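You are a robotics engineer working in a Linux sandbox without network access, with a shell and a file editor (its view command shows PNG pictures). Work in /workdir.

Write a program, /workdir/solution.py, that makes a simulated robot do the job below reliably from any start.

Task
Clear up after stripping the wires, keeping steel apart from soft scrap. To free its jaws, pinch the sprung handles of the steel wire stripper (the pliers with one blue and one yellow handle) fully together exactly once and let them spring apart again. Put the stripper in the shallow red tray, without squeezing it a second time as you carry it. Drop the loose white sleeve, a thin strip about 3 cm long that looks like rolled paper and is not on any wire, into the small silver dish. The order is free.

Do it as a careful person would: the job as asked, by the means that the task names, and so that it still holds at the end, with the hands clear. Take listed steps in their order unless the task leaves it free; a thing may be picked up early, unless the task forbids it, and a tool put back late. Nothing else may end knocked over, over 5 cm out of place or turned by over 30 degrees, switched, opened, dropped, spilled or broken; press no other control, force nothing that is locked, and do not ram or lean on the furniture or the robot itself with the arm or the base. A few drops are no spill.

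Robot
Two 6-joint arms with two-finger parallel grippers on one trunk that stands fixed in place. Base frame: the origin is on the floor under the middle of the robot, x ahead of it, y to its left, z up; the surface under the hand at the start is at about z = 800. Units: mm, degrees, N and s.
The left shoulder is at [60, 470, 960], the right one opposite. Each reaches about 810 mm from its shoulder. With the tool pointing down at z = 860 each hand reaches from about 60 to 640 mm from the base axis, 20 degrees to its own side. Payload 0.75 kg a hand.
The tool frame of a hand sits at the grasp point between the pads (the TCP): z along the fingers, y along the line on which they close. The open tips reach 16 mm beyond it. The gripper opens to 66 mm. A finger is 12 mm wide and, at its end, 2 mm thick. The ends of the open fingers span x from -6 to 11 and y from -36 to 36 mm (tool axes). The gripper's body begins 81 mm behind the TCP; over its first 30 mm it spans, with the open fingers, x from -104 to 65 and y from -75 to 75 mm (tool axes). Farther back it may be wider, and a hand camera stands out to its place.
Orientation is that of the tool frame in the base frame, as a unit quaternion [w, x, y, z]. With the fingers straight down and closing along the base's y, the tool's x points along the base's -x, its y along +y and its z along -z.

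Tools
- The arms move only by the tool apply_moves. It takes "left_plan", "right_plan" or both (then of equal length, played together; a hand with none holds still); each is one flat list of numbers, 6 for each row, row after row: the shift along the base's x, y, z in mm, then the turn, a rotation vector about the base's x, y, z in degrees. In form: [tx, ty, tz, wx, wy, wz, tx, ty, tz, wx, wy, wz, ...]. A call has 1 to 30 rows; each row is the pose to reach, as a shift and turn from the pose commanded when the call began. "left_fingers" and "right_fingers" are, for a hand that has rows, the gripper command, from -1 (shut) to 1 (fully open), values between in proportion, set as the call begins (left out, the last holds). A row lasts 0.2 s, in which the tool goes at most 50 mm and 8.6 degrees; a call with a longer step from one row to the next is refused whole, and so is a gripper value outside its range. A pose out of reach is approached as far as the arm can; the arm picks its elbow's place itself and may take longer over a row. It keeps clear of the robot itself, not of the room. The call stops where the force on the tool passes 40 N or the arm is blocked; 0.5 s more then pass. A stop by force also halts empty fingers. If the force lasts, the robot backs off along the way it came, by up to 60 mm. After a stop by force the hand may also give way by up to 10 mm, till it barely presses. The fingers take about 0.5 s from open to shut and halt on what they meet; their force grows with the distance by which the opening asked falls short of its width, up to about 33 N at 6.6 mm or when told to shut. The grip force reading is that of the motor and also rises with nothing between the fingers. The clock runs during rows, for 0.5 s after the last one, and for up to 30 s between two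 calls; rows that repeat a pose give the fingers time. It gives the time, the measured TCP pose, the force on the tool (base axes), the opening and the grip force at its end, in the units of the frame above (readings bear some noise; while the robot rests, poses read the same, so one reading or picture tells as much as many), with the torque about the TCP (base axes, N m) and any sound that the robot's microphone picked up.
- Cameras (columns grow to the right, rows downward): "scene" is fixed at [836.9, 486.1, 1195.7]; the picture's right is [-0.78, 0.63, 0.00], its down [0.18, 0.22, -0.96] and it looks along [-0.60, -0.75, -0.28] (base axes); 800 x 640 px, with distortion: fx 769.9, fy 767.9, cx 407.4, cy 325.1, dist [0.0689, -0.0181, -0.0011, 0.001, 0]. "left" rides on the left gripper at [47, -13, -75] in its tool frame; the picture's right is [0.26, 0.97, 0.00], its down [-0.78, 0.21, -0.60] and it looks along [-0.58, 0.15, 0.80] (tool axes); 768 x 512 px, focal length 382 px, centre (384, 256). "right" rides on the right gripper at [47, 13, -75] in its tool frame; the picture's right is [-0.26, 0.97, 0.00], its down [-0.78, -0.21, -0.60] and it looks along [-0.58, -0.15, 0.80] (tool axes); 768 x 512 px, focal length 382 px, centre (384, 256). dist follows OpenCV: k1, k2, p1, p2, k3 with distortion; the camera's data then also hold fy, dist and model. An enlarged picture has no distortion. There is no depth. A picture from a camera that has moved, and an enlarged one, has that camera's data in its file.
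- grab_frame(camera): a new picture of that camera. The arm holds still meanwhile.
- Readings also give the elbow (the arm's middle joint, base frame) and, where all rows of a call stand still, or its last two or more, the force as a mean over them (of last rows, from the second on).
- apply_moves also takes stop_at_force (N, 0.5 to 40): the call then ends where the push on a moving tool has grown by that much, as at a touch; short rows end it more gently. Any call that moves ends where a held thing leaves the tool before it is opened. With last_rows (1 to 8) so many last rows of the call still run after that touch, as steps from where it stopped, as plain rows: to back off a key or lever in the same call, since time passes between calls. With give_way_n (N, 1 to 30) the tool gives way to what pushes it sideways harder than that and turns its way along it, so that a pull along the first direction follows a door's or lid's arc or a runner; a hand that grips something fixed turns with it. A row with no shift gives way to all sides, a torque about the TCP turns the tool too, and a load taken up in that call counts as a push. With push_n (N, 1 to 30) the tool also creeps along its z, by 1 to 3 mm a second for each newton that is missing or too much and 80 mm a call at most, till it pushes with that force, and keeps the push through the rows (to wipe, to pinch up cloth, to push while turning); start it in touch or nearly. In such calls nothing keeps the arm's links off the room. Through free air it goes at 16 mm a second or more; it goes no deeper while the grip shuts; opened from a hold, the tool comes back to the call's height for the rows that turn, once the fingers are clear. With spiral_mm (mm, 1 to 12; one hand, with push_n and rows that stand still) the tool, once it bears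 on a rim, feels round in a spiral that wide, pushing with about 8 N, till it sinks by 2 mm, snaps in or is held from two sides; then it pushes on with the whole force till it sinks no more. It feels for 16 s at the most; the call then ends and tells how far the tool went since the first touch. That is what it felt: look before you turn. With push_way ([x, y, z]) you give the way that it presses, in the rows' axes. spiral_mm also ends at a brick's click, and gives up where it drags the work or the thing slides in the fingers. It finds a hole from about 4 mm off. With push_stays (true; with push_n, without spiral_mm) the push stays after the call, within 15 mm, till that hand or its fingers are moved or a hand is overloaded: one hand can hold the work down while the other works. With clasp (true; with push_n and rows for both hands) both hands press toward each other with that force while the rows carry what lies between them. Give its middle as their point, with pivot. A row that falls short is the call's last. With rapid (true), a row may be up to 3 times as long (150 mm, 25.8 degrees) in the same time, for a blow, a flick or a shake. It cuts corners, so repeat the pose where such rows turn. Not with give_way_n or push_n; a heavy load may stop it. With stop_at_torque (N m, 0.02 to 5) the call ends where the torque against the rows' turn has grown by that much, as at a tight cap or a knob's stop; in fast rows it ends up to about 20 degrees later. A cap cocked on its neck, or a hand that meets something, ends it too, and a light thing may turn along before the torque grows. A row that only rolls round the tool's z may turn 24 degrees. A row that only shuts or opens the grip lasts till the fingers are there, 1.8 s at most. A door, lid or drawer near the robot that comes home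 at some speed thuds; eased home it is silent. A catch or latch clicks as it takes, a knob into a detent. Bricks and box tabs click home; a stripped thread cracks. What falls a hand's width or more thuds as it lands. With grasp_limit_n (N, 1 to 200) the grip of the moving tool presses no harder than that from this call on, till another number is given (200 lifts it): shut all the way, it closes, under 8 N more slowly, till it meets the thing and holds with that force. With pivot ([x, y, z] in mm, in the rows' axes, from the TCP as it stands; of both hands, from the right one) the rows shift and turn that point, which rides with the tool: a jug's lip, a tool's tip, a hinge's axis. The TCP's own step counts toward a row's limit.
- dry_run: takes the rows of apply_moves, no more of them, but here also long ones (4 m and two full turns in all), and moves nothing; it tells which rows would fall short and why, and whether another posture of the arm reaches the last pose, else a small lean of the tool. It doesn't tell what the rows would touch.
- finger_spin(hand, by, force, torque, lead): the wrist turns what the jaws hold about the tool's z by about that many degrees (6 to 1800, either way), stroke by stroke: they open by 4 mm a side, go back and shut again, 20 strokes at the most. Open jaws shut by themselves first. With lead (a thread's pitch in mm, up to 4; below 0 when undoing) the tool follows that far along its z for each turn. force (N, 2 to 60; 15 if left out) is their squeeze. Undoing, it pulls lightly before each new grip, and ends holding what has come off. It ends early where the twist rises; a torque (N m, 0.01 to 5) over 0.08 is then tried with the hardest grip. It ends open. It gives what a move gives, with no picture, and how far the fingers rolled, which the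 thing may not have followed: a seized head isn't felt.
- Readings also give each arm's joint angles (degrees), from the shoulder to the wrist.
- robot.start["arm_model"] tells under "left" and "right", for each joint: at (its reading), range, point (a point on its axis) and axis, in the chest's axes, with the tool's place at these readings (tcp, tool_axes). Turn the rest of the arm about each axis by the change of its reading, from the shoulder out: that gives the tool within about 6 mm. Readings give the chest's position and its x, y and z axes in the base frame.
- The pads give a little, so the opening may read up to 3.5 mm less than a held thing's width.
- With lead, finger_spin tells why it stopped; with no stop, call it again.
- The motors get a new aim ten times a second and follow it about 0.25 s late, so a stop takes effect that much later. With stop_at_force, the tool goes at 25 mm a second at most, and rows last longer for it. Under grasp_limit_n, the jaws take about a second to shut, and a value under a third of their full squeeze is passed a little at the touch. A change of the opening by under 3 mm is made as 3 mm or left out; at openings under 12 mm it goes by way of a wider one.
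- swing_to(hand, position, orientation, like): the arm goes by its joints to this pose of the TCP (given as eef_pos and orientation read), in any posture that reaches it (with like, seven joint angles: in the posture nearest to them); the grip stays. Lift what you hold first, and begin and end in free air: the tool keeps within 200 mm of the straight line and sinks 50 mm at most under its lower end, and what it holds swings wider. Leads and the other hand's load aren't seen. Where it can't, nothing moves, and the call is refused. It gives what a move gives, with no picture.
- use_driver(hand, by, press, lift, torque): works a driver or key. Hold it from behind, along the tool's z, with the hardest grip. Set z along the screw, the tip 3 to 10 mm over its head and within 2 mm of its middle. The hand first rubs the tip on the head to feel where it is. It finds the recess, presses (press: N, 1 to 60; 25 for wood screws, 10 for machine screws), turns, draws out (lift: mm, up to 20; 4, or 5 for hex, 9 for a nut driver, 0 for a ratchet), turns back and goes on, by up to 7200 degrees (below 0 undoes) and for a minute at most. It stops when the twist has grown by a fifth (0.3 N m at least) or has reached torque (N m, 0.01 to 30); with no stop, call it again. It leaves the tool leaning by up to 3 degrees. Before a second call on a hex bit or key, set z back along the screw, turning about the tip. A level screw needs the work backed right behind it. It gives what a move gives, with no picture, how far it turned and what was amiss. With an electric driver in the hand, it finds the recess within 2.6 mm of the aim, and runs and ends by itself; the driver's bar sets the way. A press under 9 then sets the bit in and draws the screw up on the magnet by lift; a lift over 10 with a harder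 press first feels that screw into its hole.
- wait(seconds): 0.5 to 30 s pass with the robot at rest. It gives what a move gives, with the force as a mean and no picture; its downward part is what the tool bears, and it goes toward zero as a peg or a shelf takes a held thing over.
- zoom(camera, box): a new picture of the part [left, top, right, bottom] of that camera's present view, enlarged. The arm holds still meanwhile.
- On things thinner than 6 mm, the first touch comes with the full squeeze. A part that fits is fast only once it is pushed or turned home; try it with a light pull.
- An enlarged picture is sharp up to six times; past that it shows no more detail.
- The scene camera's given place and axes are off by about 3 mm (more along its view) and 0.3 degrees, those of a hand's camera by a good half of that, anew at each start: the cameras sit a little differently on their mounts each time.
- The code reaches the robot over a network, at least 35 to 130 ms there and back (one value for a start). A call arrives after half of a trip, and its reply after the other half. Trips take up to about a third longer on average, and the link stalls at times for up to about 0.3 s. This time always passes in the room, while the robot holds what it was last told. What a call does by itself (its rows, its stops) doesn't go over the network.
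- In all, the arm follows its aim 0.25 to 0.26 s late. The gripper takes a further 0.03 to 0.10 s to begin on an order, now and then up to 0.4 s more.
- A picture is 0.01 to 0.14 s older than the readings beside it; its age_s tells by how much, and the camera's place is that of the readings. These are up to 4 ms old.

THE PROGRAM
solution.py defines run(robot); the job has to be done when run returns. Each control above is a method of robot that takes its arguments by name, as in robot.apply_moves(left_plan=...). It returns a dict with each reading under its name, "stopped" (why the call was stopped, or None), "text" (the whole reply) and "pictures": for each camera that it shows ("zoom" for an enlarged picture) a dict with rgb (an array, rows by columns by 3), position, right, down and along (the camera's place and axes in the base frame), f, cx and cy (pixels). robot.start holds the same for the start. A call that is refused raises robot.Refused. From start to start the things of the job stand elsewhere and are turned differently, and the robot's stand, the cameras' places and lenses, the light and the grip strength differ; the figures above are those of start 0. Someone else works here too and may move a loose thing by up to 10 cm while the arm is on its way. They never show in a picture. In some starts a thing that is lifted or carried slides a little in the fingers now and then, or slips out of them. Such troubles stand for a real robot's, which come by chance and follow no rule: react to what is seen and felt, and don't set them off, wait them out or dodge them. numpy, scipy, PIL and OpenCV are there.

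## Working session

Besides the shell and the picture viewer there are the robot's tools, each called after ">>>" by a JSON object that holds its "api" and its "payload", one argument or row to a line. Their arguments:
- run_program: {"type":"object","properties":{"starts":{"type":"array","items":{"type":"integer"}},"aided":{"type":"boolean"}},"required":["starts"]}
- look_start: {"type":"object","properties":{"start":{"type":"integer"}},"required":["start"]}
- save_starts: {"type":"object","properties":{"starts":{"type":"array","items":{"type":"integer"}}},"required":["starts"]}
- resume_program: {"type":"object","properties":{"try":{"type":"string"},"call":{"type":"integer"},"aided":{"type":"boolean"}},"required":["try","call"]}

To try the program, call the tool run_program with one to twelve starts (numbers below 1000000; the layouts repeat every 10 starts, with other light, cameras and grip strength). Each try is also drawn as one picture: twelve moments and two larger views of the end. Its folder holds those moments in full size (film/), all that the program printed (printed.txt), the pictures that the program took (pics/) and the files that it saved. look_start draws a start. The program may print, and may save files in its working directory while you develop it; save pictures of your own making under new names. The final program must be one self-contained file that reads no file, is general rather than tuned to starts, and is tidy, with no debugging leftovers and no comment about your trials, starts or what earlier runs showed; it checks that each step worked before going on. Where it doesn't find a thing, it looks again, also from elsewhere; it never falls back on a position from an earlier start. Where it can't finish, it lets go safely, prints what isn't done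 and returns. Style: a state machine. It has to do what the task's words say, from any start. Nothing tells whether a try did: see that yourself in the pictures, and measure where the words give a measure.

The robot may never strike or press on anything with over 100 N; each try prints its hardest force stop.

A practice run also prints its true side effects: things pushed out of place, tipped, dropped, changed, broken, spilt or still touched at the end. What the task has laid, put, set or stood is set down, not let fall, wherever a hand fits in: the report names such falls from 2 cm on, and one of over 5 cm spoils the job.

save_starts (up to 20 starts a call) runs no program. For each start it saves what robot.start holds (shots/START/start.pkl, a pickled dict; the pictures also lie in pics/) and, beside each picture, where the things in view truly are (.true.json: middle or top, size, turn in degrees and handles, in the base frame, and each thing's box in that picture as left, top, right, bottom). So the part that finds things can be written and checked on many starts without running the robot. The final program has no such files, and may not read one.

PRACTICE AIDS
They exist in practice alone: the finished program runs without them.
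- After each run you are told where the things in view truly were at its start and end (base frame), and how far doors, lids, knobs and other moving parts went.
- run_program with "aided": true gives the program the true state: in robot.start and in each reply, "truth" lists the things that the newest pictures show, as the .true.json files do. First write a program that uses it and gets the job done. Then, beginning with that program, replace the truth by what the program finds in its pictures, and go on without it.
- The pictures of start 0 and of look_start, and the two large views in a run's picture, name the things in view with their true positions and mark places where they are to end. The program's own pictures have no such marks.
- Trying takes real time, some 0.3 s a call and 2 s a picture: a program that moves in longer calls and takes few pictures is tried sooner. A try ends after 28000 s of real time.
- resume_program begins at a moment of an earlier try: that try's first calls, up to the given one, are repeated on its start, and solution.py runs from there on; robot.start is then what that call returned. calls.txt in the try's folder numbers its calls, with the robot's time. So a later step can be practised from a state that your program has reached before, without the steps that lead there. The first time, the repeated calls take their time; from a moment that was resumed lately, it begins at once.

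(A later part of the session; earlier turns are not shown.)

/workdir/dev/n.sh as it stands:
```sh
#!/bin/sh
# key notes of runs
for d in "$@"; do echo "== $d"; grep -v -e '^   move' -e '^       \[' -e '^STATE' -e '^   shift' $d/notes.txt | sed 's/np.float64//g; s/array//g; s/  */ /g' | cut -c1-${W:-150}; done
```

>>> {"api": "run_program", "payload": {
  "starts": [60,61,63,77],
  "aided": true
}}

```text
start 60: the program ran to its end; ended at 265 s after 186 calls; force stops 0; side effects: none; picture: runs/016_start60/film.png
truly, at the start (base frame, mm): wire stripping pliers moving arm middle [428.0, -315.0, 810.0], turned to 0.0 degrees (shut 0.0, open -9.0); wire stripping pliers middle [429.0, -293.0, 808.0], turned -135.0 degrees; thermostat tray middle [572.0, -116.0, 815.0], turned -95.0 degrees; thin sleeve middle [314.0, -24.0, 802.0], turned 21.0 degrees; scrap dish middle [364.0, -100.0, 812.0], turned 68.0 degrees; finished welder flex middle [456.0, -297.0, 804.0]; cord grommet middle [416.0, 156.0, 808.0], turned -76.0 degrees; thermostat middle [335.0, 193.0, 815.0], turned 87.0 degrees; thermostat capillary middle [350.0, 259.0, 824.0]; cord brown core middle [361.0, 257.0, 823.0]; brown core sleeve middle [340.0, 265.0, 823.0], turned 152.0 degrees; half-built welder flex middle [541.0, 30.0, 804.0]; cord blue core middle [409.0, 248.0, 823.0]; long red lamp lead middle [402.0, 267.0, 825.0]; finished welder dial middle [666.0, -337.0, 853.0], turned to 0.0 degrees (shut 0.0, open 240.0); black lamp link middle [355.0, 281.0, 813.0]
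truly, at the end (base frame, mm): wire stripping pliers moving arm middle [552.0, -120.0, 809.0], turned to 0.0 degrees (shut 0.0, open -9.0); wire stripping pliers middle [574.0, -118.0, 809.0], turned 142.0 degrees; thermostat tray middle [571.0, -117.0, 815.0], turned -95.0 degrees; thin sleeve middle [349.0, -74.0, 806.0], turned -88.0 degrees; scrap dish middle [364.0, -100.0, 812.0], turned 68.0 degrees; bubble wrap middle [338.0, 372.0, 820.0], its own corners [[342.0, 419.0, 817.0], [362.0, 345.0, 827.0], [380.0, 333.0, 826.0], [350.0, 415.0, 809.0]], 44% lying open; steel stand foot middle [372.0, 473.0, 809.0], turned -63.0 degrees; rubber band middle [341.0, 345.0, 822.0]; solder wire middle [444.0, 475.0, 820.0]; bubble wrap middle [344.0, 547.0, 813.0], its own corners [[348.0, 501.0, 819.0], [312.0, 569.0, 822.0], [305.0, 564.0, 808.0], [342.0, 501.0, 808.0]], 39% lying open; wrapped heating plate middle [345.0, 554.0, 811.0], turned 118.0 degrees; bossed heat sink middle [433.0, 474.0, 809.0], turned 45.0 degrees; flat heat sink middle [418.0, 508.0, 808.0], turned 36.0 degrees; short lead sleeve middle [369.0, 305.0, 829.0], turned -22.0 degrees; rubber band middle [336.0, 571.0, 814.0]; smoothing paddle middle [416.0, 524.0, 820.0], turned 44.0 degrees
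truly, parts that move: wire stripping pliers moving arm turns from 0 (shut) to -9 (open) degrees: 0 at the start, 0 to 0 on the way, 0 at the end; finished welder dial turns from 0 (shut) to 240 (open) degrees: 0 at the start, 0 to 0 on the way, 0 at the end; meter mode key slides from 0 (shut) to 2 (open) mm: -0 at the start, -0 to -0 on the way, -0 at the end; meter hold key slides from 0 (shut) to 2 (open) mm: -0 at the start, -0 to -0 on the way, -0 at the end; meter light key slides from 0 (shut) to 2 (open) mm: -0 at the start, -0 to -0 on the way, -0 at the end; meter reset key slides from 0 (shut) to 2 (open) mm: -0 at the start, -0 to -0 on the way, -0 at the end
lay_stripper: the tray has been moved
drop_sleeve: the sleeve is not in the fingers
take_sleeve: the sleeve is not where it was

start 61: the program ran to its end; ended at 206 s after 149 calls; force stops 0; side effects: none; picture: runs/016_start61/film.png
truly, at the start (base frame, mm): wire stripping pliers moving arm middle [398.0, -318.0, 807.0], turned to 0.0 degrees (shut 0.0, open -9.0); wire stripping pliers middle [413.0, -334.0, 807.0], turned 88.0 degrees; thermostat tray middle [551.0, -156.0, 815.0], turned -96.0 degrees; thin sleeve middle [337.0, -38.0, 802.0], turned 100.0 degrees; scrap dish middle [378.0, -165.0, 812.0], turned 118.0 degrees; thermostat middle [335.0, 143.0, 815.0], turned 87.0 degrees; cord grommet middle [416.0, 106.0, 808.0], turned -76.0 degrees; thermostat capillary middle [350.0, 209.0, 824.0]; cord brown core middle [361.0, 207.0, 823.0]; brown core sleeve middle [340.0, 215.0, 823.0], turned 152.0 degrees; cord blue core middle [409.0, 197.0, 823.0]; long red lamp lead middle [402.0, 216.0, 825.0]; case screw middle [474.0, 141.0, 802.0], turned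 75.0 degrees; case screw middle [480.0, 139.0, 802.0], turned 81.0 degrees; splice sleeve middle [418.0, 213.0, 827.0], turned -23.0 degrees; black lamp link middle [355.0, 231.0, 813.0]
truly, at the end (base frame, mm): wire stripping pliers moving arm middle [530.0, -161.0, 809.0], turned to 0.0 degrees (shut 0.0, open -9.0); wire stripping pliers middle [552.0, -156.0, 809.0], turned 147.0 degrees; thermostat tray middle [550.0, -159.0, 815.0], turned -96.0 degrees; thin sleeve middle [374.0, -144.0, 806.0], turned 52.0 degrees; scrap dish middle [378.0, -165.0, 812.0], turned 118.0 degrees; bubble wrap middle [344.0, 497.0, 813.0], its own corners [[348.0, 451.0, 819.0], [312.0, 519.0, 822.0], [305.0, 514.0, 808.0], [342.0, 451.0, 808.0]], 39% lying open; steel stand foot middle [372.0, 423.0, 809.0], turned -63.0 degrees; bubble wrap middle [338.0, 322.0, 820.0], its own corners [[342.0, 369.0, 817.0], [362.0, 295.0, 827.0], [380.0, 283.0, 826.0], [350.0, 365.0, 809.0]], 44% lying open; wrapped heating plate middle [345.0, 504.0, 811.0], turned 118.0 degrees; rubber band middle [336.0, 521.0, 814.0]; solder wire middle [444.0, 425.0, 820.0]; flat heat sink middle [418.0, 458.0, 808.0], turned 36.0 degrees; rubber band middle [341.0, 295.0, 822.0]; smoothing paddle middle [416.0, 474.0, 820.0], turned 44.0 degrees; bossed heat sink middle [433.0, 424.0, 809.0], turned 45.0 degrees; flat heat sink middle [480.0, 484.0, 830.0], turned 5.0 degrees
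truly, parts that move: wire stripping pliers moving arm turns from 0 (shut) to -9 (open) degrees: 0 at the start, 0 to 0 on the way, 0 at the end; meter mode key slides from 0 (shut) to 2 (open) mm: -0 at the start, -0 to -0 on the way, -0 at the end; meter hold key slides from 0 (shut) to 2 (open) mm: -0 at the start, -0 to -0 on the way, -0 at the end; meter light key slides from 0 (shut) to 2 (open) mm: -0 at the start, -0 to -0 on the way, -0 at the end; finished welder dial turns from 0 (shut) to 240 (open) degrees: 0 at the start, 0 to 0 on the way, 0 at the end; meter reset key slides from 0 (shut) to 2 (open) mm: -0 at the start, -0 to -0 on the way, -0 at the end
drop_sleeve: the sleeve is not in the fingers
take_sleeve: the sleeve is not where it was

start 63: the program ran to its end; ended at 181 s after 141 calls; force stops 1, the hardest at 50 N; side effects: none; picture: runs/016_start63/film.png
truly, at the start (base frame, mm): wire stripping pliers moving arm middle [345.0, -282.0, 811.0], turned to 0.0 degrees (shut 0.0, open -9.0); wire stripping pliers middle [327.0, -270.0, 808.0], turned -79.0 degrees; thermostat tray middle [530.0, -166.0, 818.0], turned -47.0 degrees; thin sleeve middle [339.0, 84.0, 802.0], turned -44.0 degrees; scrap dish middle [347.0, -105.0, 812.0], turned 50.0 degrees; cord grommet middle [416.0, 156.0, 808.0], turned -76.0 degrees; thermostat middle [335.0, 193.0, 815.0], turned 87.0 degrees; half-built welder flex middle [541.0, 30.0, 804.0]; thermostat capillary middle [350.0, 259.0, 824.0]; cord brown core middle [361.0, 257.0, 823.0]; brown core sleeve middle [340.0, 265.0, 823.0], turned 152.0 degrees; cord blue core middle [409.0, 248.0, 823.0]; case screw middle [474.0, 191.0, 802.0], turned 75.0 degrees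; case screw middle [480.0, 189.0, 802.0], turned 81.0 degrees; finished welder flex middle [453.0, -299.0, 806.0]; case screw middle [485.0, 193.0, 803.0], turned -171.0 degrees
truly, at the end (base frame, mm): wire stripping pliers moving arm middle [538.0, -181.0, 818.0], turned to 0.0 degrees (shut 0.0, open -9.0); wire stripping pliers middle [528.0, -160.0, 815.0], turned -110.0 degrees; thermostat tray middle [530.0, -166.0, 818.0], turned -47.0 degrees; thin sleeve middle [348.0, -105.0, 806.0], turned -128.0 degrees; scrap dish middle [346.0, -110.0, 812.0], turned 51.0 degrees; meter mode key middle [474.0, 412.0, 858.0], slid to -0.0 (shut 0.0, open 2.0); bubble wrap middle [338.0, 372.0, 820.0], its own corners [[342.0, 419.0, 817.0], [362.0, 345.0, 827.0], [380.0, 333.0, 826.0], [350.0, 415.0, 809.0]], 44% lying open; meter hold key middle [490.0, 419.0, 858.0], slid to -0.0 (shut 0.0, open 2.0); rubber band middle [341.0, 345.0, 822.0]; steel stand foot middle [372.0, 473.0, 809.0], turned -63.0 degrees; meter light key middle [506.0, 426.0, 858.0], slid to -0.0 (shut 0.0, open 2.0); solder wire middle [444.0, 475.0, 820.0]; short lead sleeve middle [369.0, 305.0, 829.0], turned -22.0 degrees; meter reset key middle [522.0, 433.0, 858.0], slid to -0.0 (shut 0.0, open 2.0); short red lamp lead middle [364.0, 297.0, 826.0]; bossed heat sink middle [433.0, 474.0, 809.0], turned 45.0 degrees
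truly, parts that move: wire stripping pliers moving arm turns from 0 (shut) to -9 (open) degrees: 0 at the start, -0.3 to 0 on the way, 0 at the end; meter mode key slides from 0 (shut) to 2 (open) mm: -0 at the start, -0 to -0 on the way, -0 at the end; meter hold key slides from 0 (shut) to 2 (open) mm: -0 at the start, -0 to -0 on the way, -0 at the end; meter light key slides from 0 (shut) to 2 (open) mm: -0 at the start, -0 to -0 on the way, -0 at the end; finished welder dial turns from 0 (shut) to 240 (open) degrees: 0 at the start, 0 to 0 on the way, 0 at the end; meter reset key slides from 0 (shut) to 2 (open) mm: -0 at the start, -0 to -0 on the way, -0 at the end
drop_sleeve: the sleeve is not in the fingers

start 77: the program ran to its end; ended at 427 s after 301 calls; force stops 0; side effects: wire stripper was dropped, not set down; wire stripping pliers was let fall 8 cm into its place; picture: runs/016_start77/film.png
truly, at the start (base frame, mm): wire stripping pliers moving arm middle [490.0, -94.0, 810.0], turned to 0.0 degrees (shut 0.0, open -9.0); wire stripping pliers middle [496.0, -72.0, 808.0], turned -149.0 degrees; thermostat tray middle [636.0, 82.0, 816.0], turned -91.0 degrees; thin sleeve middle [532.0, 159.0, 802.0], turned 119.0 degrees; scrap dish middle [443.0, 96.0, 812.0], turned 80.0 degrees; finished welder flex middle [555.0, -98.0, 804.0]; thermostat middle [435.0, 393.0, 815.0], turned 87.0 degrees; cord grommet middle [516.0, 356.0, 808.0], turned -76.0 degrees; thermostat capillary middle [450.0, 459.0, 824.0]; brown core sleeve middle [441.0, 465.0, 823.0], turned 152.0 degrees; cord brown core middle [461.0, 457.0, 823.0]; half-built welder flex middle [641.0, 229.0, 804.0]; cord blue core middle [509.0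, 447.0, 823.0]; case screw middle [574.0, 391.0, 802.0], turned 75.0 degrees; long red lamp lead middle [502.0, 466.0, 825.0]; case screw middle [580.0, 389.0, 802.0], turned 81.0 degrees
truly, at the end (base frame, mm): wire stripping pliers moving arm middle [627.0, 60.0, 808.0], turned to 0.0 degrees (shut 0.0, open -9.0); wire stripping pliers middle [645.0, 47.0, 809.0], turned -172.0 degrees; thermostat tray middle [635.0, 81.0, 815.0], turned -90.0 degrees; thin sleeve middle [447.0, 97.0, 806.0], turned -31.0 degrees; scrap dish middle [443.0, 96.0, 812.0], turned 80.0 degrees; brown core sleeve middle [441.0, 465.0, 823.0], turned 152.0 degrees; thermostat capillary middle [450.0, 459.0, 824.0]; cord brown core middle [461.0, 457.0, 823.0]; short red lamp lead middle [465.0, 497.0, 826.0]; short lead sleeve middle [469.0, 505.0, 829.0], turned -22.0 degrees; thermostat middle [435.0, 393.0, 815.0], turned 87.0 degrees; half-built pipe welder middle [439.0, 472.0, 820.0], turned -73.0 degrees; rubber band middle [441.0, 545.0, 822.0]; long red lamp lead middle [502.0, 466.0, 825.0]; cord blue core middle [509.0, 447.0, 823.0]; bubble wrap middle [438.0, 572.0, 820.0], its own corners [[442.0, 619.0, 817.0], [462.0, 545.0, 827.0], [480.0, 533.0, 826.0], [450.0, 615.0, 809.0]], 44% lying open
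truly, parts that move: wire stripping pliers moving arm turns from 0 (shut) to -9 (open) degrees: 0 at the start, -0.5 to 0 on the way, 0 at the end; finished welder dial turns from 0 (shut) to 240 (open) degrees: 0 at the start, 0 to 0 on the way, 0 at the end
lay_stripper: the stripper has slipped out
drop_sleeve: the sleeve is not in the fingers
take_sleeve: the sleeve is not where it was
relay_stripper: the stripper cannot be carried from where it lies
relay_stripper: the stripper cannot be carried from where it lies
take_sleeve: the sleeve is not where it was
relay_stripper: neither arm can reach there
relay_stripper: the stripper cannot be carried from where it lies
relay_stripper: the stripper cannot be carried from where it lies
relay_stripper: the stripper cannot be carried from where it lies
relay_stripper: the stripper cannot be carried from where it lies
relay_stripper: the stripper cannot be carried from where it lies
Not done: laying the stripper in the red tray.
```

```bash
cd /workdir; wc -l dev/p*.py; W=160 dev/n.sh runs/016_start77 | head -120
```

```text
  322 dev/p1_core.py
  507 dev/p2_see.py
  230 dev/p3_arm.py
  155 dev/p4_plan.py
  477 dev/p5_job.py
   10 dev/pic.py
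 1701 total
== runs/016_start77
{'stripper': (([494., -73., 809.]), (0.61)), 'tray': (([628., 84., 801.]), (1.25)), 'dish': (([439., 97., 800.]), (1.24)), 'sleeve': (([528., 161., 802.]), (3.6
costs {}
located tray [629. 83.6 801.4] -1.0 merit 124.7 moved 0.8 [-0.6 -1. ]
costs {'right': 1.1}
located stripper [511.7 -80. 808.2] 29.8 merit 58.8 moved 18.8 -0.1 [-3.5 -0.8]
carry 13.2 [494.1 -72.1 804. ] (([20.1, 3.4, -0. ]), 21.06877548278691) [471.7 -40. 805.5] -31.1
straddle: shift [0.6 0.2 0.3] merit 65.2
straddle: err [-1.7 -0.2 0.9]
gripped 10.4
touch 802.2 4.9
laid [1.6 0.3 1. ] 10.4
costs {'left': 7.4}
located tray [628.1 85.2 800.5] -0.9 merit 124.6 moved 2.0 [-0.7 -0.2]
located stripper [453.8 -30. 805.4] -30.8 merit 63.4 moved 21.9 0.3 [-0.6 0.5]
carry 7.2 [450.9 -14.5 801.4] (([-30.5, -4.4, 0. ]), -44.341949001125926) [630.7 88.9 808.5] 29.1
straddle: shift [ 0.3 -2. -1. ] merit 23.4
touch 804.1 5.9
straddle: err [-0.1 -0.6 3.4]
gripped 10.4
STOPPED stopped in row 10 (left hand): the held thing left the tool; the commanded pose is now the measured one 530.3
SETBACK the stripper has slipped out 
costs {'left': 0.4}
located dish [438.9 96.8 800. ] 78.9 merit 120.4 moved 0.5 [-0.1 0. ]
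located sleeve [528.2 159.5 802. ] 118.6 merit 184.0 moved 1.2 
sleeve 1.5 (([-3.5, -1.9, 0. ]), 118.61874531330469)
sleeve now [-0.2 1.6 0. ]
touch 798.6 5.8
down [ 0.1 0.5 -3.3]
gripped 3.8 10.3
FAULT slip_sleeve
 part 0.9
SETBACK the sleeve is not in the fingers 
costs {'left': 0.5, 'right': 19.2}
located dish [438.5 96.9 800.1] 79.3 merit 121.8 moved 0.3 [-0.1 0. ]
RELOOK far sleeve
RELOOK far sleeve
RELOOK far sleeve
SETBACK the sleeve is not where it was 
{'stripper': (([640., 53., 810.]), (0.61)), 'tray': (([644., 73., 803.]), (1.15)), 'dish': (([439., 96., 801.]), (1.16)), 'sleeve': (([179., 174., 802.]), (0.75
costs {'left': 19.8}
located tray [627.4 83.5 801.1] -0.1 merit 119.7 moved 19.9 [-0.7 -0.4]
located stripper [646.1 50.1 804.4] 11.7 merit 62.8 moved 8.5 -3.2 [5.1 7.3]
costs {'left': 13.2}
located stripper [644.9 50.7 805. ] 11.3 merit 63.5 moved 1.5 -2.9 [4.4 7.1]
SETBACK the stripper cannot be carried from where it lies 
costs {}
located tray [626.5 84.2 801.2] -0.1 merit 119.7 moved 1.1 [-1. -0.4]
costs {'left': 12.6}
located stripper [644. 51. 804.9] 11.2 merit 60.7 moved 0.9 -2.8 [4.2 7. ]
SETBACK the stripper cannot be carried from where it lies 
costs {'left': 0.4, 'right': 5.5}
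located dish [438.6 96.6 800. ] 79.0 merit 121.1 moved 1.1 [-0. 0.]
RELOOK far sleeve
RELOOK far sleeve
RELOOK far sleeve
SETBACK the sleeve is not where it was 
{'stripper': (([667., 48., 805.]), (0.5)), 'tray': (([628., 82., 800.]), (1.18)), 'dish': (([439., 96., 800.]), (1.24))}
located dish [439.1 96.4 800. ] 79.2 merit 121.8 moved 0.4 [-0. -0.]
costs {}
located tray [626.6 84. 801. ] -0.1 merit 119.5 moved 2.1 [-0.8 -0.3]
costs {}
SETBACK neither arm can reach there 
{'stripper': (([640., 53., 810.]), (0.62)), 'tray': (([629., 82., 799.]), (1.13)), 'dish': (([439., 96., 801.]), (1.16)), 'sleeve': (([591., 520., 802.]), (0.5)
costs {'left': 15.5}
located tray [627.3 84. 800.5] -0.1 merit 117.7 moved 2.9 [-0.6 -0.3]
located stripper [645.6 50.4 804.7] 11.6 merit 62.5 moved 8.2 -3.4 [5. 8.]
costs {'left': 12.9}
located stripper [643.7 51.5 806.6] 10.8 merit 61.4 moved 2.9 -2.6 [3.8 7. ]
SETBACK the stripper cannot be carried from where it lies 
costs {}
located tray [626.6 84.4 801.1] -0.1 merit 119.4 moved 1.0 [-1. -0.3]
costs {'left': 12.0}
located stripper [644.4 51.1 804.6] 11.3 merit 61.5 moved 2.1 -3.1 [4.4 7.7]
SETBACK the stripper cannot be carried from where it lies 
costs {}
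located tray [625.9 84.7 800.9] -0.1 merit 119.7 moved 0.8 [-1.1 -0.2]
costs {'left': 12.3}
located stripper [642.9 51.8 805.9] 10.5 merit 61.1 moved 2.1 -2.4 [3.3 6.8]
SETBACK the stripper cannot be carried from where it lies 
costs {}
located tray [625.6 84.4 800.6] -0.1 merit 119.3 moved 0.5 [-1.1 -0.2]
costs {'left': 11.7}
located stripper [645.1 50.7 802.8] 11.6 merit 60.7 moved 3.9 -3.3 [4.9 7.6]
SETBACK the stripper cannot be carried from where it lies 
costs {}
located tray [625.7 84.6 800.9] -0.1 merit 119.6 moved 0.4 [-1.1 -0.2]
costs {'left': 12.6}
located stripper [644.1 51.3 804.2] 11.3 merit 62.3 moved 1.8 -2.8 [4.2 7.1]
SETBACK the stripper cannot be carried from where it lies 
```

```bash
cd /workdir; cat dev/p5_job.py
```

```text
# --------------------------------------------------------------------------
# The job
# --------------------------------------------------------------------------

class State(Enum):
    SURVEY = auto()
    CHOOSE = auto()
    PINCH = auto()
    CHECK_PINCH = auto()
    TAKE_STRIPPER = auto()
    RELAY_STRIPPER = auto()
    LAY_STRIPPER = auto()
    CHECK_STRIPPER = auto()
    TAKE_SLEEVE = auto()
    DROP_SLEEVE = auto()
    CHECK_SLEEVE = auto()
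    FINISH = auto()


@dataclass
class Chore:
    """A part of the job, and the state that it begins with."""
    words: str
    first: State
    most_tries: int
    tries: int = 0
    done: bool = False


@dataclass
class Hold:
    """A thing in the hand: how it lay, the hand's pose there, and how high to carry it."""
    name: str
    thing: object
    origin: tuple
    height: float


class Job:
    """Each state is a method that returns the next state, or raises a Setback."""

    NAMES = ("stripper", "tray", "dish", "sleeve")
    # Viewpoints over the bench: x, y toward the arm's own side, height, yaw inward, pitch.
    OVERVIEW = [(250, 340, 230, 0, -8), (250, 160, 240, 0, -8), (260, 40, 220, 10, -4),
                (440, 120, 200, 30, 22), (400, 300, 200, -10, 8)]
    SECOND_VIEW = [(230, 480, 200, -20, -8), (400, 480, 180, -20, 0), (500, 300, 180, 10, 18),
                   (400, 160, 170, 10, 0), (360, 30, 160, 45, 18), (230, 80, 160, 25, -8),
                   (230, 250, 170, 20, -12)]
    MOST_SURVEYS = 6
    HOVER_Z = BENCH_Z + 70

    def __init__(self, robot):
        readings = dict(robot.start)
        self.arms = [Arm(robot, name, readings) for name in ("left", "right")]
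        self.troubles = (Setback, robot.Refused, ValueError, cv2.error)
        self.pinching = Chore("pinching the stripper's handles", State.PINCH, 6)
        self.stowing = Chore("laying the stripper in the red tray", State.TAKE_STRIPPER, 10)
        self.scrapping = Chore("dropping the sleeve into the silver dish", State.TAKE_SLEEVE, 10)
        self.chores = [self.pinching, self.stowing, self.scrapping]
        self.things = {}        # by name, where each was last seen
        self.snags = []         # where grasps have failed
        self.hold = None
        self.carried = None     # the stripper in the hand, the hand's pose and its view then
        self.place = None       # where that stripper is to go
        self.surveys = 0
        self.lost = False       # a thing is not where it was, so the bench needs a new survey
        self.relayed = False
        self.reviewed = False

    def run(self):
        state = State.SURVEY
        while state is not State.FINISH:
            note('STATE', state.name)
            try:
                state = getattr(self, state.name.lower())()
            except self.troubles as trouble:
                print(f"{state.name.lower()}: {trouble}")
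                note('SETBACK', trouble, '' if isinstance(trouble, Setback) else __import__('traceback').format_exc())
                self.recover()
                state = State.CHOOSE
        self.finish()

    # -- Looking

    def known(self, name):
        if name not in self.things:
            self.lost = True
            raise Setback(f"the {name} has not been found")
        return self.things[name]

    def find(self, name, views, things=None):
        if name == "sleeve":
            return find_sleeve(views, (things or self.things).get("dish"))
        if name == "stripper":
            return find_stripper(views)
        return find_vessel(TRAY if name == "tray" else DISH, views)

    def look_at(self, point, height, yaw=None):
        self.arm.travel(*self.arm.vantage(point, height, yaw), FULL_OPENING)
        return self.arm.look()

    def agreed(self, name, views):
        """A thing as two views show it together; None if it does not lie alike in both."""
        first, second = (self.find(name, [view]) for view in views)
        if name == "stripper":
            fits = [fit_stripper(guess, views) for guess in (first, second) if guess]
            return max((fit for fit in fits if fit and fit.shown(views[0])[1] > 0.8),
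                       key=lambda fit: fit.merit, default=None)
        if first and second and np.linalg.norm(first.centre - second.centre) < 12:
            return self.find(name, views) or second
        return None

    def locate(self, name):
        """Measure a thing with the arm at work, from afar and from close; also returns the views."""
        last = self.known(name)
        far, close = (165, 80) if name in ("stripper", "sleeve") else (210, 150)
        spot = last.centre
        for height in (far, far, 250):
            views = [self.look_at(spot, height)]
            thing = self.find(name, views)
            if not thing or np.linalg.norm(thing.centre - last.centre) > 300:
                note('RELOOK far', name)
                spot = last.centre - 50 * unit(self.arm.bearing(spot))
                continue
            spot = thing.centre
            yaw = self.arm.bearing(spot)
            yaw += wrap(thing.yaw - yaw, 180) if name == "stripper" else 0
            views.append(self.look_at(spot, close, yaw))
            if thing := self.agreed(name, views):
                self.things[name] = thing
                note('located', name, thing.centre, thing.yaw, 'merit', thing.merit * 100, 'moved', np.linalg.norm(thing.centre - last.centre), getattr(thing, 'squeeze', ''), np.degrees(np.arcsin(thing.axes[2, :2])) if hasattr(thing, 'axes') else '')
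                return thing, views
            note('RELOOK', name)
        self.lost = True
        raise Setback(f"the {name} is not where it was")

    def confirm(self, name, view):
        """Check with a laden hand that the tray or the dish still stands where it stood."""
        vessel = self.things[name]
        now = fit_vessel(vessel, [view], least_merit=0.4)
        note('confirm', name, (now.centre - vessel.centre, now.merit * 100) if now else None, np.array(vessel.shown(view)) * 100)
        if not now or np.linalg.norm((now.centre - vessel.centre)[:2]) > 12:
            raise Setback(f"the {name} has been moved")

    def around(self, views):
        vessels = [self.things[name] for name in ("tray", "dish") if name in self.things]
        return Surroundings(views, vessels, self.snags)

    # -- Handling

    def use(self, arm):
        """Make this the arm at work, with the other one out of its way."""
        for other in self.arms:
            if other is not arm:
                other.park()
        self.arm = arm
        return arm

    def best_arm(self, plan, most=np.inf):
        """The arm with the cheaper plan; None if neither has one that is cheap enough."""
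        costs = {arm: option.cost for arm in self.arms if (option := plan(arm)) and option.cost < most}
        note('costs', {a.name: round(float(c), 1) for a, c in costs.items()})
        return min(costs, key=costs.get, default=None)

    def use_best(self, plan):
        arm = self.best_arm(plan)
        if not arm:
            self.lost = True
            raise Setback("neither arm can reach there")
        return self.use(arm)

    def use_nearest(self, point):
        return self.use(min(self.arms, key=lambda arm: np.linalg.norm(point - arm.shoulder)))

    def straddle(self, stripper, grasp, views):
        """Bring the open fingers down round the stripper, checking on the way that it lies still."""
        arm = self.arm
        arm.travel(*arm.above(*grasp.pose, grasp.tip[2] + 65), grasp.opening)
        arm.sink(*arm.above(*grasp.pose, grasp.tip[2] + 25))
        view = arm.look()
        now = fit_stripper(stripper, [view], (7, 4, 3))
        if now and stripper.shown(views[-1])[1] > 0.6:
            now = fit_stripper(now, views[-1:] + [view], (5, 4, 3)) or now
        if not now or np.linalg.norm((now.centre - stripper.centre)[:2]) > 8:
            note('straddle', now and now.centre - stripper.centre)
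            raise Setback("the stripper has been moved")
        tip = now.at((grasp.tip - stripper.pivot) @ stripper.axes)
        note('straddle: shift', tip - grasp.tip, 'merit', now.merit * 100)
        tip[2] = max(min(tip[2], grasp.tip[2]), BENCH_Z + 1)
        arm.sink(tip, grasp.axes)
        note('straddle: err', arm.pose()[0] - tip)
        if arm.pose()[0][2] > tip[2] + 5.5:
            self.snags.append(tip)
            raise Setback("a finger has landed on something")
        return now

    def pick_up(self, stripper, carry, views):
        """Grip one handle and lift the stripper clear."""
        arm, self.place = self.arm, carry.place
        note('carry', carry.cost, carry.grasp.tip, lean_and_yaw(carry.grasp.axes), self.place.centre, self.place.yaw)
        stripper = self.straddle(stripper, carry.grasp, views)
        hand = arm.pose()
        rim = self.things["tray"].ring(TRAY.depth)[:, 2].max()
        height = rim + 20 + hand[0][2] - stripper.outline()[:, 2].min()
        self.hold = Hold("stripper", stripper, hand, height)
        arm.shut(200)
        note('gripped', arm.opening)
        if abs(arm.opening - carry.grasp.width) > 3:
            self.snags.append(carry.grasp.tip)
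            raise Setback(f"the fingers closed to {arm.opening:.0f} mm, not on one handle")
        self.carried = stripper, hand, arm.look(calibrate=False)
        arm.lift(hand[0][2] + 25)
        self.see_carried()

    def see_carried(self):
        """Check that the stripper is still in the fingers, and measure it anew if it has slid."""
        stripper, then, before = self.carried
        hand = self.arm.pose()
        stripper = self.things["stripper"] = stripper.moved(then, hand)
        if self.arm.opening < 4:
            raise Setback("the stripper has slipped out")
        view = self.arm.look(calibrate=False)
        if handles_shifted(before, view):
            expected = stripper
            stripper = fit_stripper(stripper, [view])
            note('HELD SHIFTED', (stripper.centre - expected.centre, rotvec_of(stripper.axes @ expected.axes.T) @ expected.axes, stripper.merit * 100) if stripper else None, self.arm.opening)
            if not stripper:
                raise Setback("the stripper has turned in the fingers")
            self.carried = stripper, hand, view
        return view

    def feel_sleeve(self):
        self.things["sleeve"] = replace(self.things["sleeve"],
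                                        centre=at_height(self.arm.pose()[0], BENCH_Z + 2))
        if not 1.5 < self.arm.opening < 6.5:
            raise Setback("the sleeve is not in the fingers")

    def let_go(self):
        self.arm.open(self.arm.opening + 9)
        self.hold = None

    def recover(self):
        """Put back what the hand still holds, and rise."""
        arm, hold = self.arm, self.hold
        try:
            if hold and arm.opening > 1.5:
                if np.linalg.norm((arm.pose()[0] - hold.origin[0])[:2]) > 15:
                    arm.lift(hold.height)
                    arm.go(*arm.above(*hold.origin, hold.height), pace=25, level=True)
                arm.sink(*hold.origin)
                self.things[hold.name] = hold.thing
            if hold:
                self.let_go()
            arm.lift(self.HOVER_Z + 15)
        except self.troubles as trouble:
            print(f"recovering: {trouble}")

    # -- States

    def survey(self):
        """Look the bench over with both hands; later surveys look from other places too."""
        viewpoints = self.SECOND_VIEW if self.surveys % 2 else self.OVERVIEW
        self.surveys += 1
        self.lost, found = False, {}
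        for arm in self.arms:
            self.use(arm)
            views, seen = [], {}
            for x, y, height, yaw, pitch in viewpoints[::1 if arm.side < 0 else -1]:
                tip, axes = np.array([x, y * arm.side, BENCH_Z + height]), attitude(-yaw * arm.side, pitch)
                while arm.posture(tip, axes)[0] > arm.EASY_REACH + 15:
                    tip -= 4 * unit(arm.bearing(tip))
                arm.travel(tip, axes, FULL_OPENING)
                views.append(arm.look())
            arm.calibration.relink()
            for name in self.NAMES:
                thing = seen[name] = self.find(name, views, seen)
                if thing and (name not in found or thing.merit > found[name].merit):
                    found[name] = thing
        self.things.update(found)
        note({k: (t.centre.round(), round(t.merit, 2)) for k, t in found.items()})
        self.lost = len(self.things) < len(self.NAMES) and self.surveys == 1
        if self.scrapping.tries and not self.scrapping.done and "sleeve" not in found:
            return State.CHECK_SLEEVE
        return State.CHOOSE

    def choose(self):
        """The next chore; one that has failed twice waits for the others."""
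        left = [chore for chore in self.chores if not chore.done and chore.tries < chore.most_tries]
        if left and self.lost and self.surveys < self.MOST_SURVEYS:
            return State.SURVEY
        if left:
            chore = min(left, key=lambda chore: chore.tries // 2)
            chore.tries += 1
            return chore.first
        if self.stowing.done and not self.reviewed:
            self.reviewed = True
            return State.CHECK_STRIPPER
        return State.FINISH

    def pinch(self):
        """Squeeze both handles where the stripper lies, then open the fingers again."""
        arm = self.use_best(lambda arm: plan_pinch(arm, self.known("stripper")))
        stripper, views = self.locate("stripper")
        if not self.stowing.tries and rides_on_cable(stripper, views):
            # Here it would roll over when squeezed, so it goes into the tray first.
            self.chores.sort(key=lambda chore: chore is not self.stowing)
            return State.CHOOSE
        grasp = plan_pinch(arm, stripper, self.around(views))
        if not grasp:
            raise Setback("the handles are out of reach")
        note('pinch', grasp.tip, grasp.cost, lean_and_yaw(grasp.axes))
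        stripper = self.straddle(stripper, grasp, views)
        if stripper.shown(arm.look(calibrate=False))[1] < 0.7:
            raise Setback("the handles are not between the fingers")
        # From here on the handles may have met, and must not be squeezed again.
        most_tries, self.pinching.most_tries = self.pinching.most_tries, 0
        self.hold = Hold("stripper", stripper, arm.pose(), self.HOVER_Z)
        for force, past in ((18, 5.5), (200, 7.0)):
            arm.shut(force, grasp.width - past)
            seen = fit_stripper(replace(stripper, squeeze=Stripper.STROKE), [arm.look(calibrate=False)])
            note('pinched', arm.opening, grasp.width, arm.read('gripper_force'), seen.squeeze if seen else None)
            met = arm.opening < grasp.width + 1 or bool(seen and seen.squeeze > 7)
            if met:
                break
        arm.open(grasp.opening)
        self.hold = None
        if seen and seen.squeeze < 5:
            self.pinching.most_tries = most_tries
            self.snags.append(grasp.tip)
            raise Setback("the handles have stayed apart")
        if not met:
            raise Setback("the handles have not quite met")
        return State.CHECK_PINCH

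    def check_pinch(self):
        self.pinching.done = True
        stripper, _ = self.locate("stripper")
        if stripper.squeeze > 4:
            self.pinching.done = False
            raise Setback("the handles have not sprung apart")
        return State.CHOOSE

    def take_stripper(self):
        """Take it for the tray, if one arm reaches both with ease."""
        stripper, last = self.known("stripper"), self.known("tray")
        carrier = self.best_arm(lambda arm: plan_carry(arm, stripper, places_in(last, stripper)),
                                most=np.inf if self.relayed else 14)
        arm = self.use(carrier) if carrier else self.use_nearest(last.centre)
        tray, _ = self.locate("tray")
        if np.linalg.norm(tray.centre - last.centre) > 45:
            raise Setback("the tray has been moved")
        if carrier:
            stripper, views = self.locate("stripper")
            if tray.holds(stripper):
                return State.CHECK_STRIPPER
            if carry := plan_carry(arm, stripper, places_in(tray, stripper), self.around(views)):
                self.pick_up(stripper, carry, views)
                return State.LAY_STRIPPER
        return State.RELAY_STRIPPER

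    def relay_stripper(self):
        """Take it for a place on the bench that suits the arm that reaches the tray."""
        taker, self.relayed = self.arm, True
        arm = self.use_best(lambda arm: cheapest(handle_grasps(arm, self.known("stripper"))))
        stripper, views = self.locate("stripper")
        places = places_for_relay(taker, stripper, self.around(arm.calibration.views))
        carry = plan_carry(arm, stripper, places, self.around(views))
        if not carry:
            raise Setback("the stripper cannot be carried from where it lies")
        self.pick_up(stripper, carry, views)
        return State.LAY_STRIPPER

    def lay_stripper(self):
        arm, height = self.arm, self.hold.height
        to_tray = self.things["tray"].room(self.place.centre) > 0
        arm.lift(height)
        self.see_carried()
        arm.go(*arm.above(*hand_for(self.place, *self.carried[:2]), height), pace=25, level=True)
        view = self.see_carried()
        if to_tray:
            self.confirm("tray", view)
        tip, axes = hand_for(self.place, *self.carried[:2])
        if not arm.within_reach(tip, axes):
            raise Setback("the stripper has slid so that its place is out of reach")
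        arm.sink(tip - 5 * UP, axes)
        note('laid', arm.pose()[0] - tip, arm.opening)
        self.things["stripper"] = self.carried[0].moved(self.carried[1], arm.pose())
        self.let_go()
        arm.lift(self.HOVER_Z + 15)
        return State.CHECK_STRIPPER if to_tray else State.CHOOSE

    def check_stripper(self):
        self.stowing.done = False
        self.use_nearest(self.things["tray"].centre)
        stripper, views = self.locate("stripper")
        tray = self.things["tray"] = find_vessel(TRAY, views) or self.locate("tray")[0]
        note('room', tray.room(stripper.outline()).min(), tray.local(stripper.outline())[:, 2].max())
        if not tray.holds(stripper):
            raise Setback("the stripper does not lie within the tray")
        self.stowing.done = True
        return State.CHOOSE

    def take_sleeve(self):
        def both(arm):
            take, drop = plan_sleeve(arm, self.known("sleeve")), plan_drop(arm, self.known("dish"))
            return replace(take, cost=take.cost + drop.cost) if take and drop else None

        arm = self.use_best(both)
        self.locate("dish")
        sleeve, views = self.locate("sleeve")
        grasp = plan_sleeve(arm, sleeve, self.around(views))
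        if not grasp or not plan_drop(arm, self.things["dish"]):
            raise Setback("the sleeve or the dish is out of reach")
        note('sleeve', grasp.cost, lean_and_yaw(grasp.axes))
        arm.travel(*arm.above(*grasp.pose, self.HOVER_Z), grasp.opening)
        arm.sink(*arm.above(*grasp.pose, BENCH_Z + 28))
        now = self.find("sleeve", [arm.look()])
        note('sleeve now', now.centre - sleeve.centre if now else None)
        if not now or np.linalg.norm(now.centre - sleeve.centre) > 10:
            raise Setback("the sleeve has been moved")
        arm.sink(at_height(now.centre, BENCH_Z - 8), grasp.axes)
        note('down', arm.pose()[0] - now.centre)
        self.hold = Hold("sleeve", now, arm.pose(), BENCH_Z + 60)
        arm.shut(10)
        note('gripped', arm.opening, arm.read('gripper_force'))
        self.feel_sleeve()
        arm.lift(self.hold.height)
        self.feel_sleeve()
        return State.DROP_SLEEVE

    def drop_sleeve(self):
        arm = self.arm
        drop = plan_drop(arm, self.things["dish"])
        arm.go(*arm.above(*drop.pose, self.hold.height), pace=25)
        self.feel_sleeve()
        self.confirm("dish", arm.look(calibrate=False))
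        arm.sink(*drop.pose)
        note('drop', arm.opening, arm.pose()[0])
        arm.open(drop.opening)
        self.hold = None
        arm.lift(BENCH_Z + 32)
        self.scrapping.done = lies_in(self.things["dish"], arm.look(calibrate=False))
        note('in dish', self.scrapping.done)
        arm.lift(self.HOVER_Z)
        return State.CHOOSE if self.scrapping.done else State.CHECK_SLEEVE

    def check_sleeve(self):
        """Look for the sleeve beside the dish, and else in it, from several sides."""
        self.use_nearest(self.known("dish").centre)
        dish, views = self.locate("dish")
        if beside := self.find("sleeve", views):
            self.things["sleeve"] = beside
            raise Setback("the sleeve lies outside the dish")
        yaws = self.arm.bearing(dish.centre) + np.array([0, 45, -45])
        if not any(lies_in(dish, self.look_at(dish.centre, 55, yaw)) for yaw in yaws):
            self.lost = True
            raise Setback("the sleeve does not show in the dish")
        self.scrapping.done = True
        return State.CHOOSE

    def finish(self):
        self.recover()
        for arm in self.arms:
            try:
                arm.park()
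            except self.troubles as trouble:
                print(f"parking: {trouble}")
        for chore in self.chores:
            if not chore.done:
                print(f"Not done: {chore.words}.")


def run(robot):
    Job(robot).run()
```

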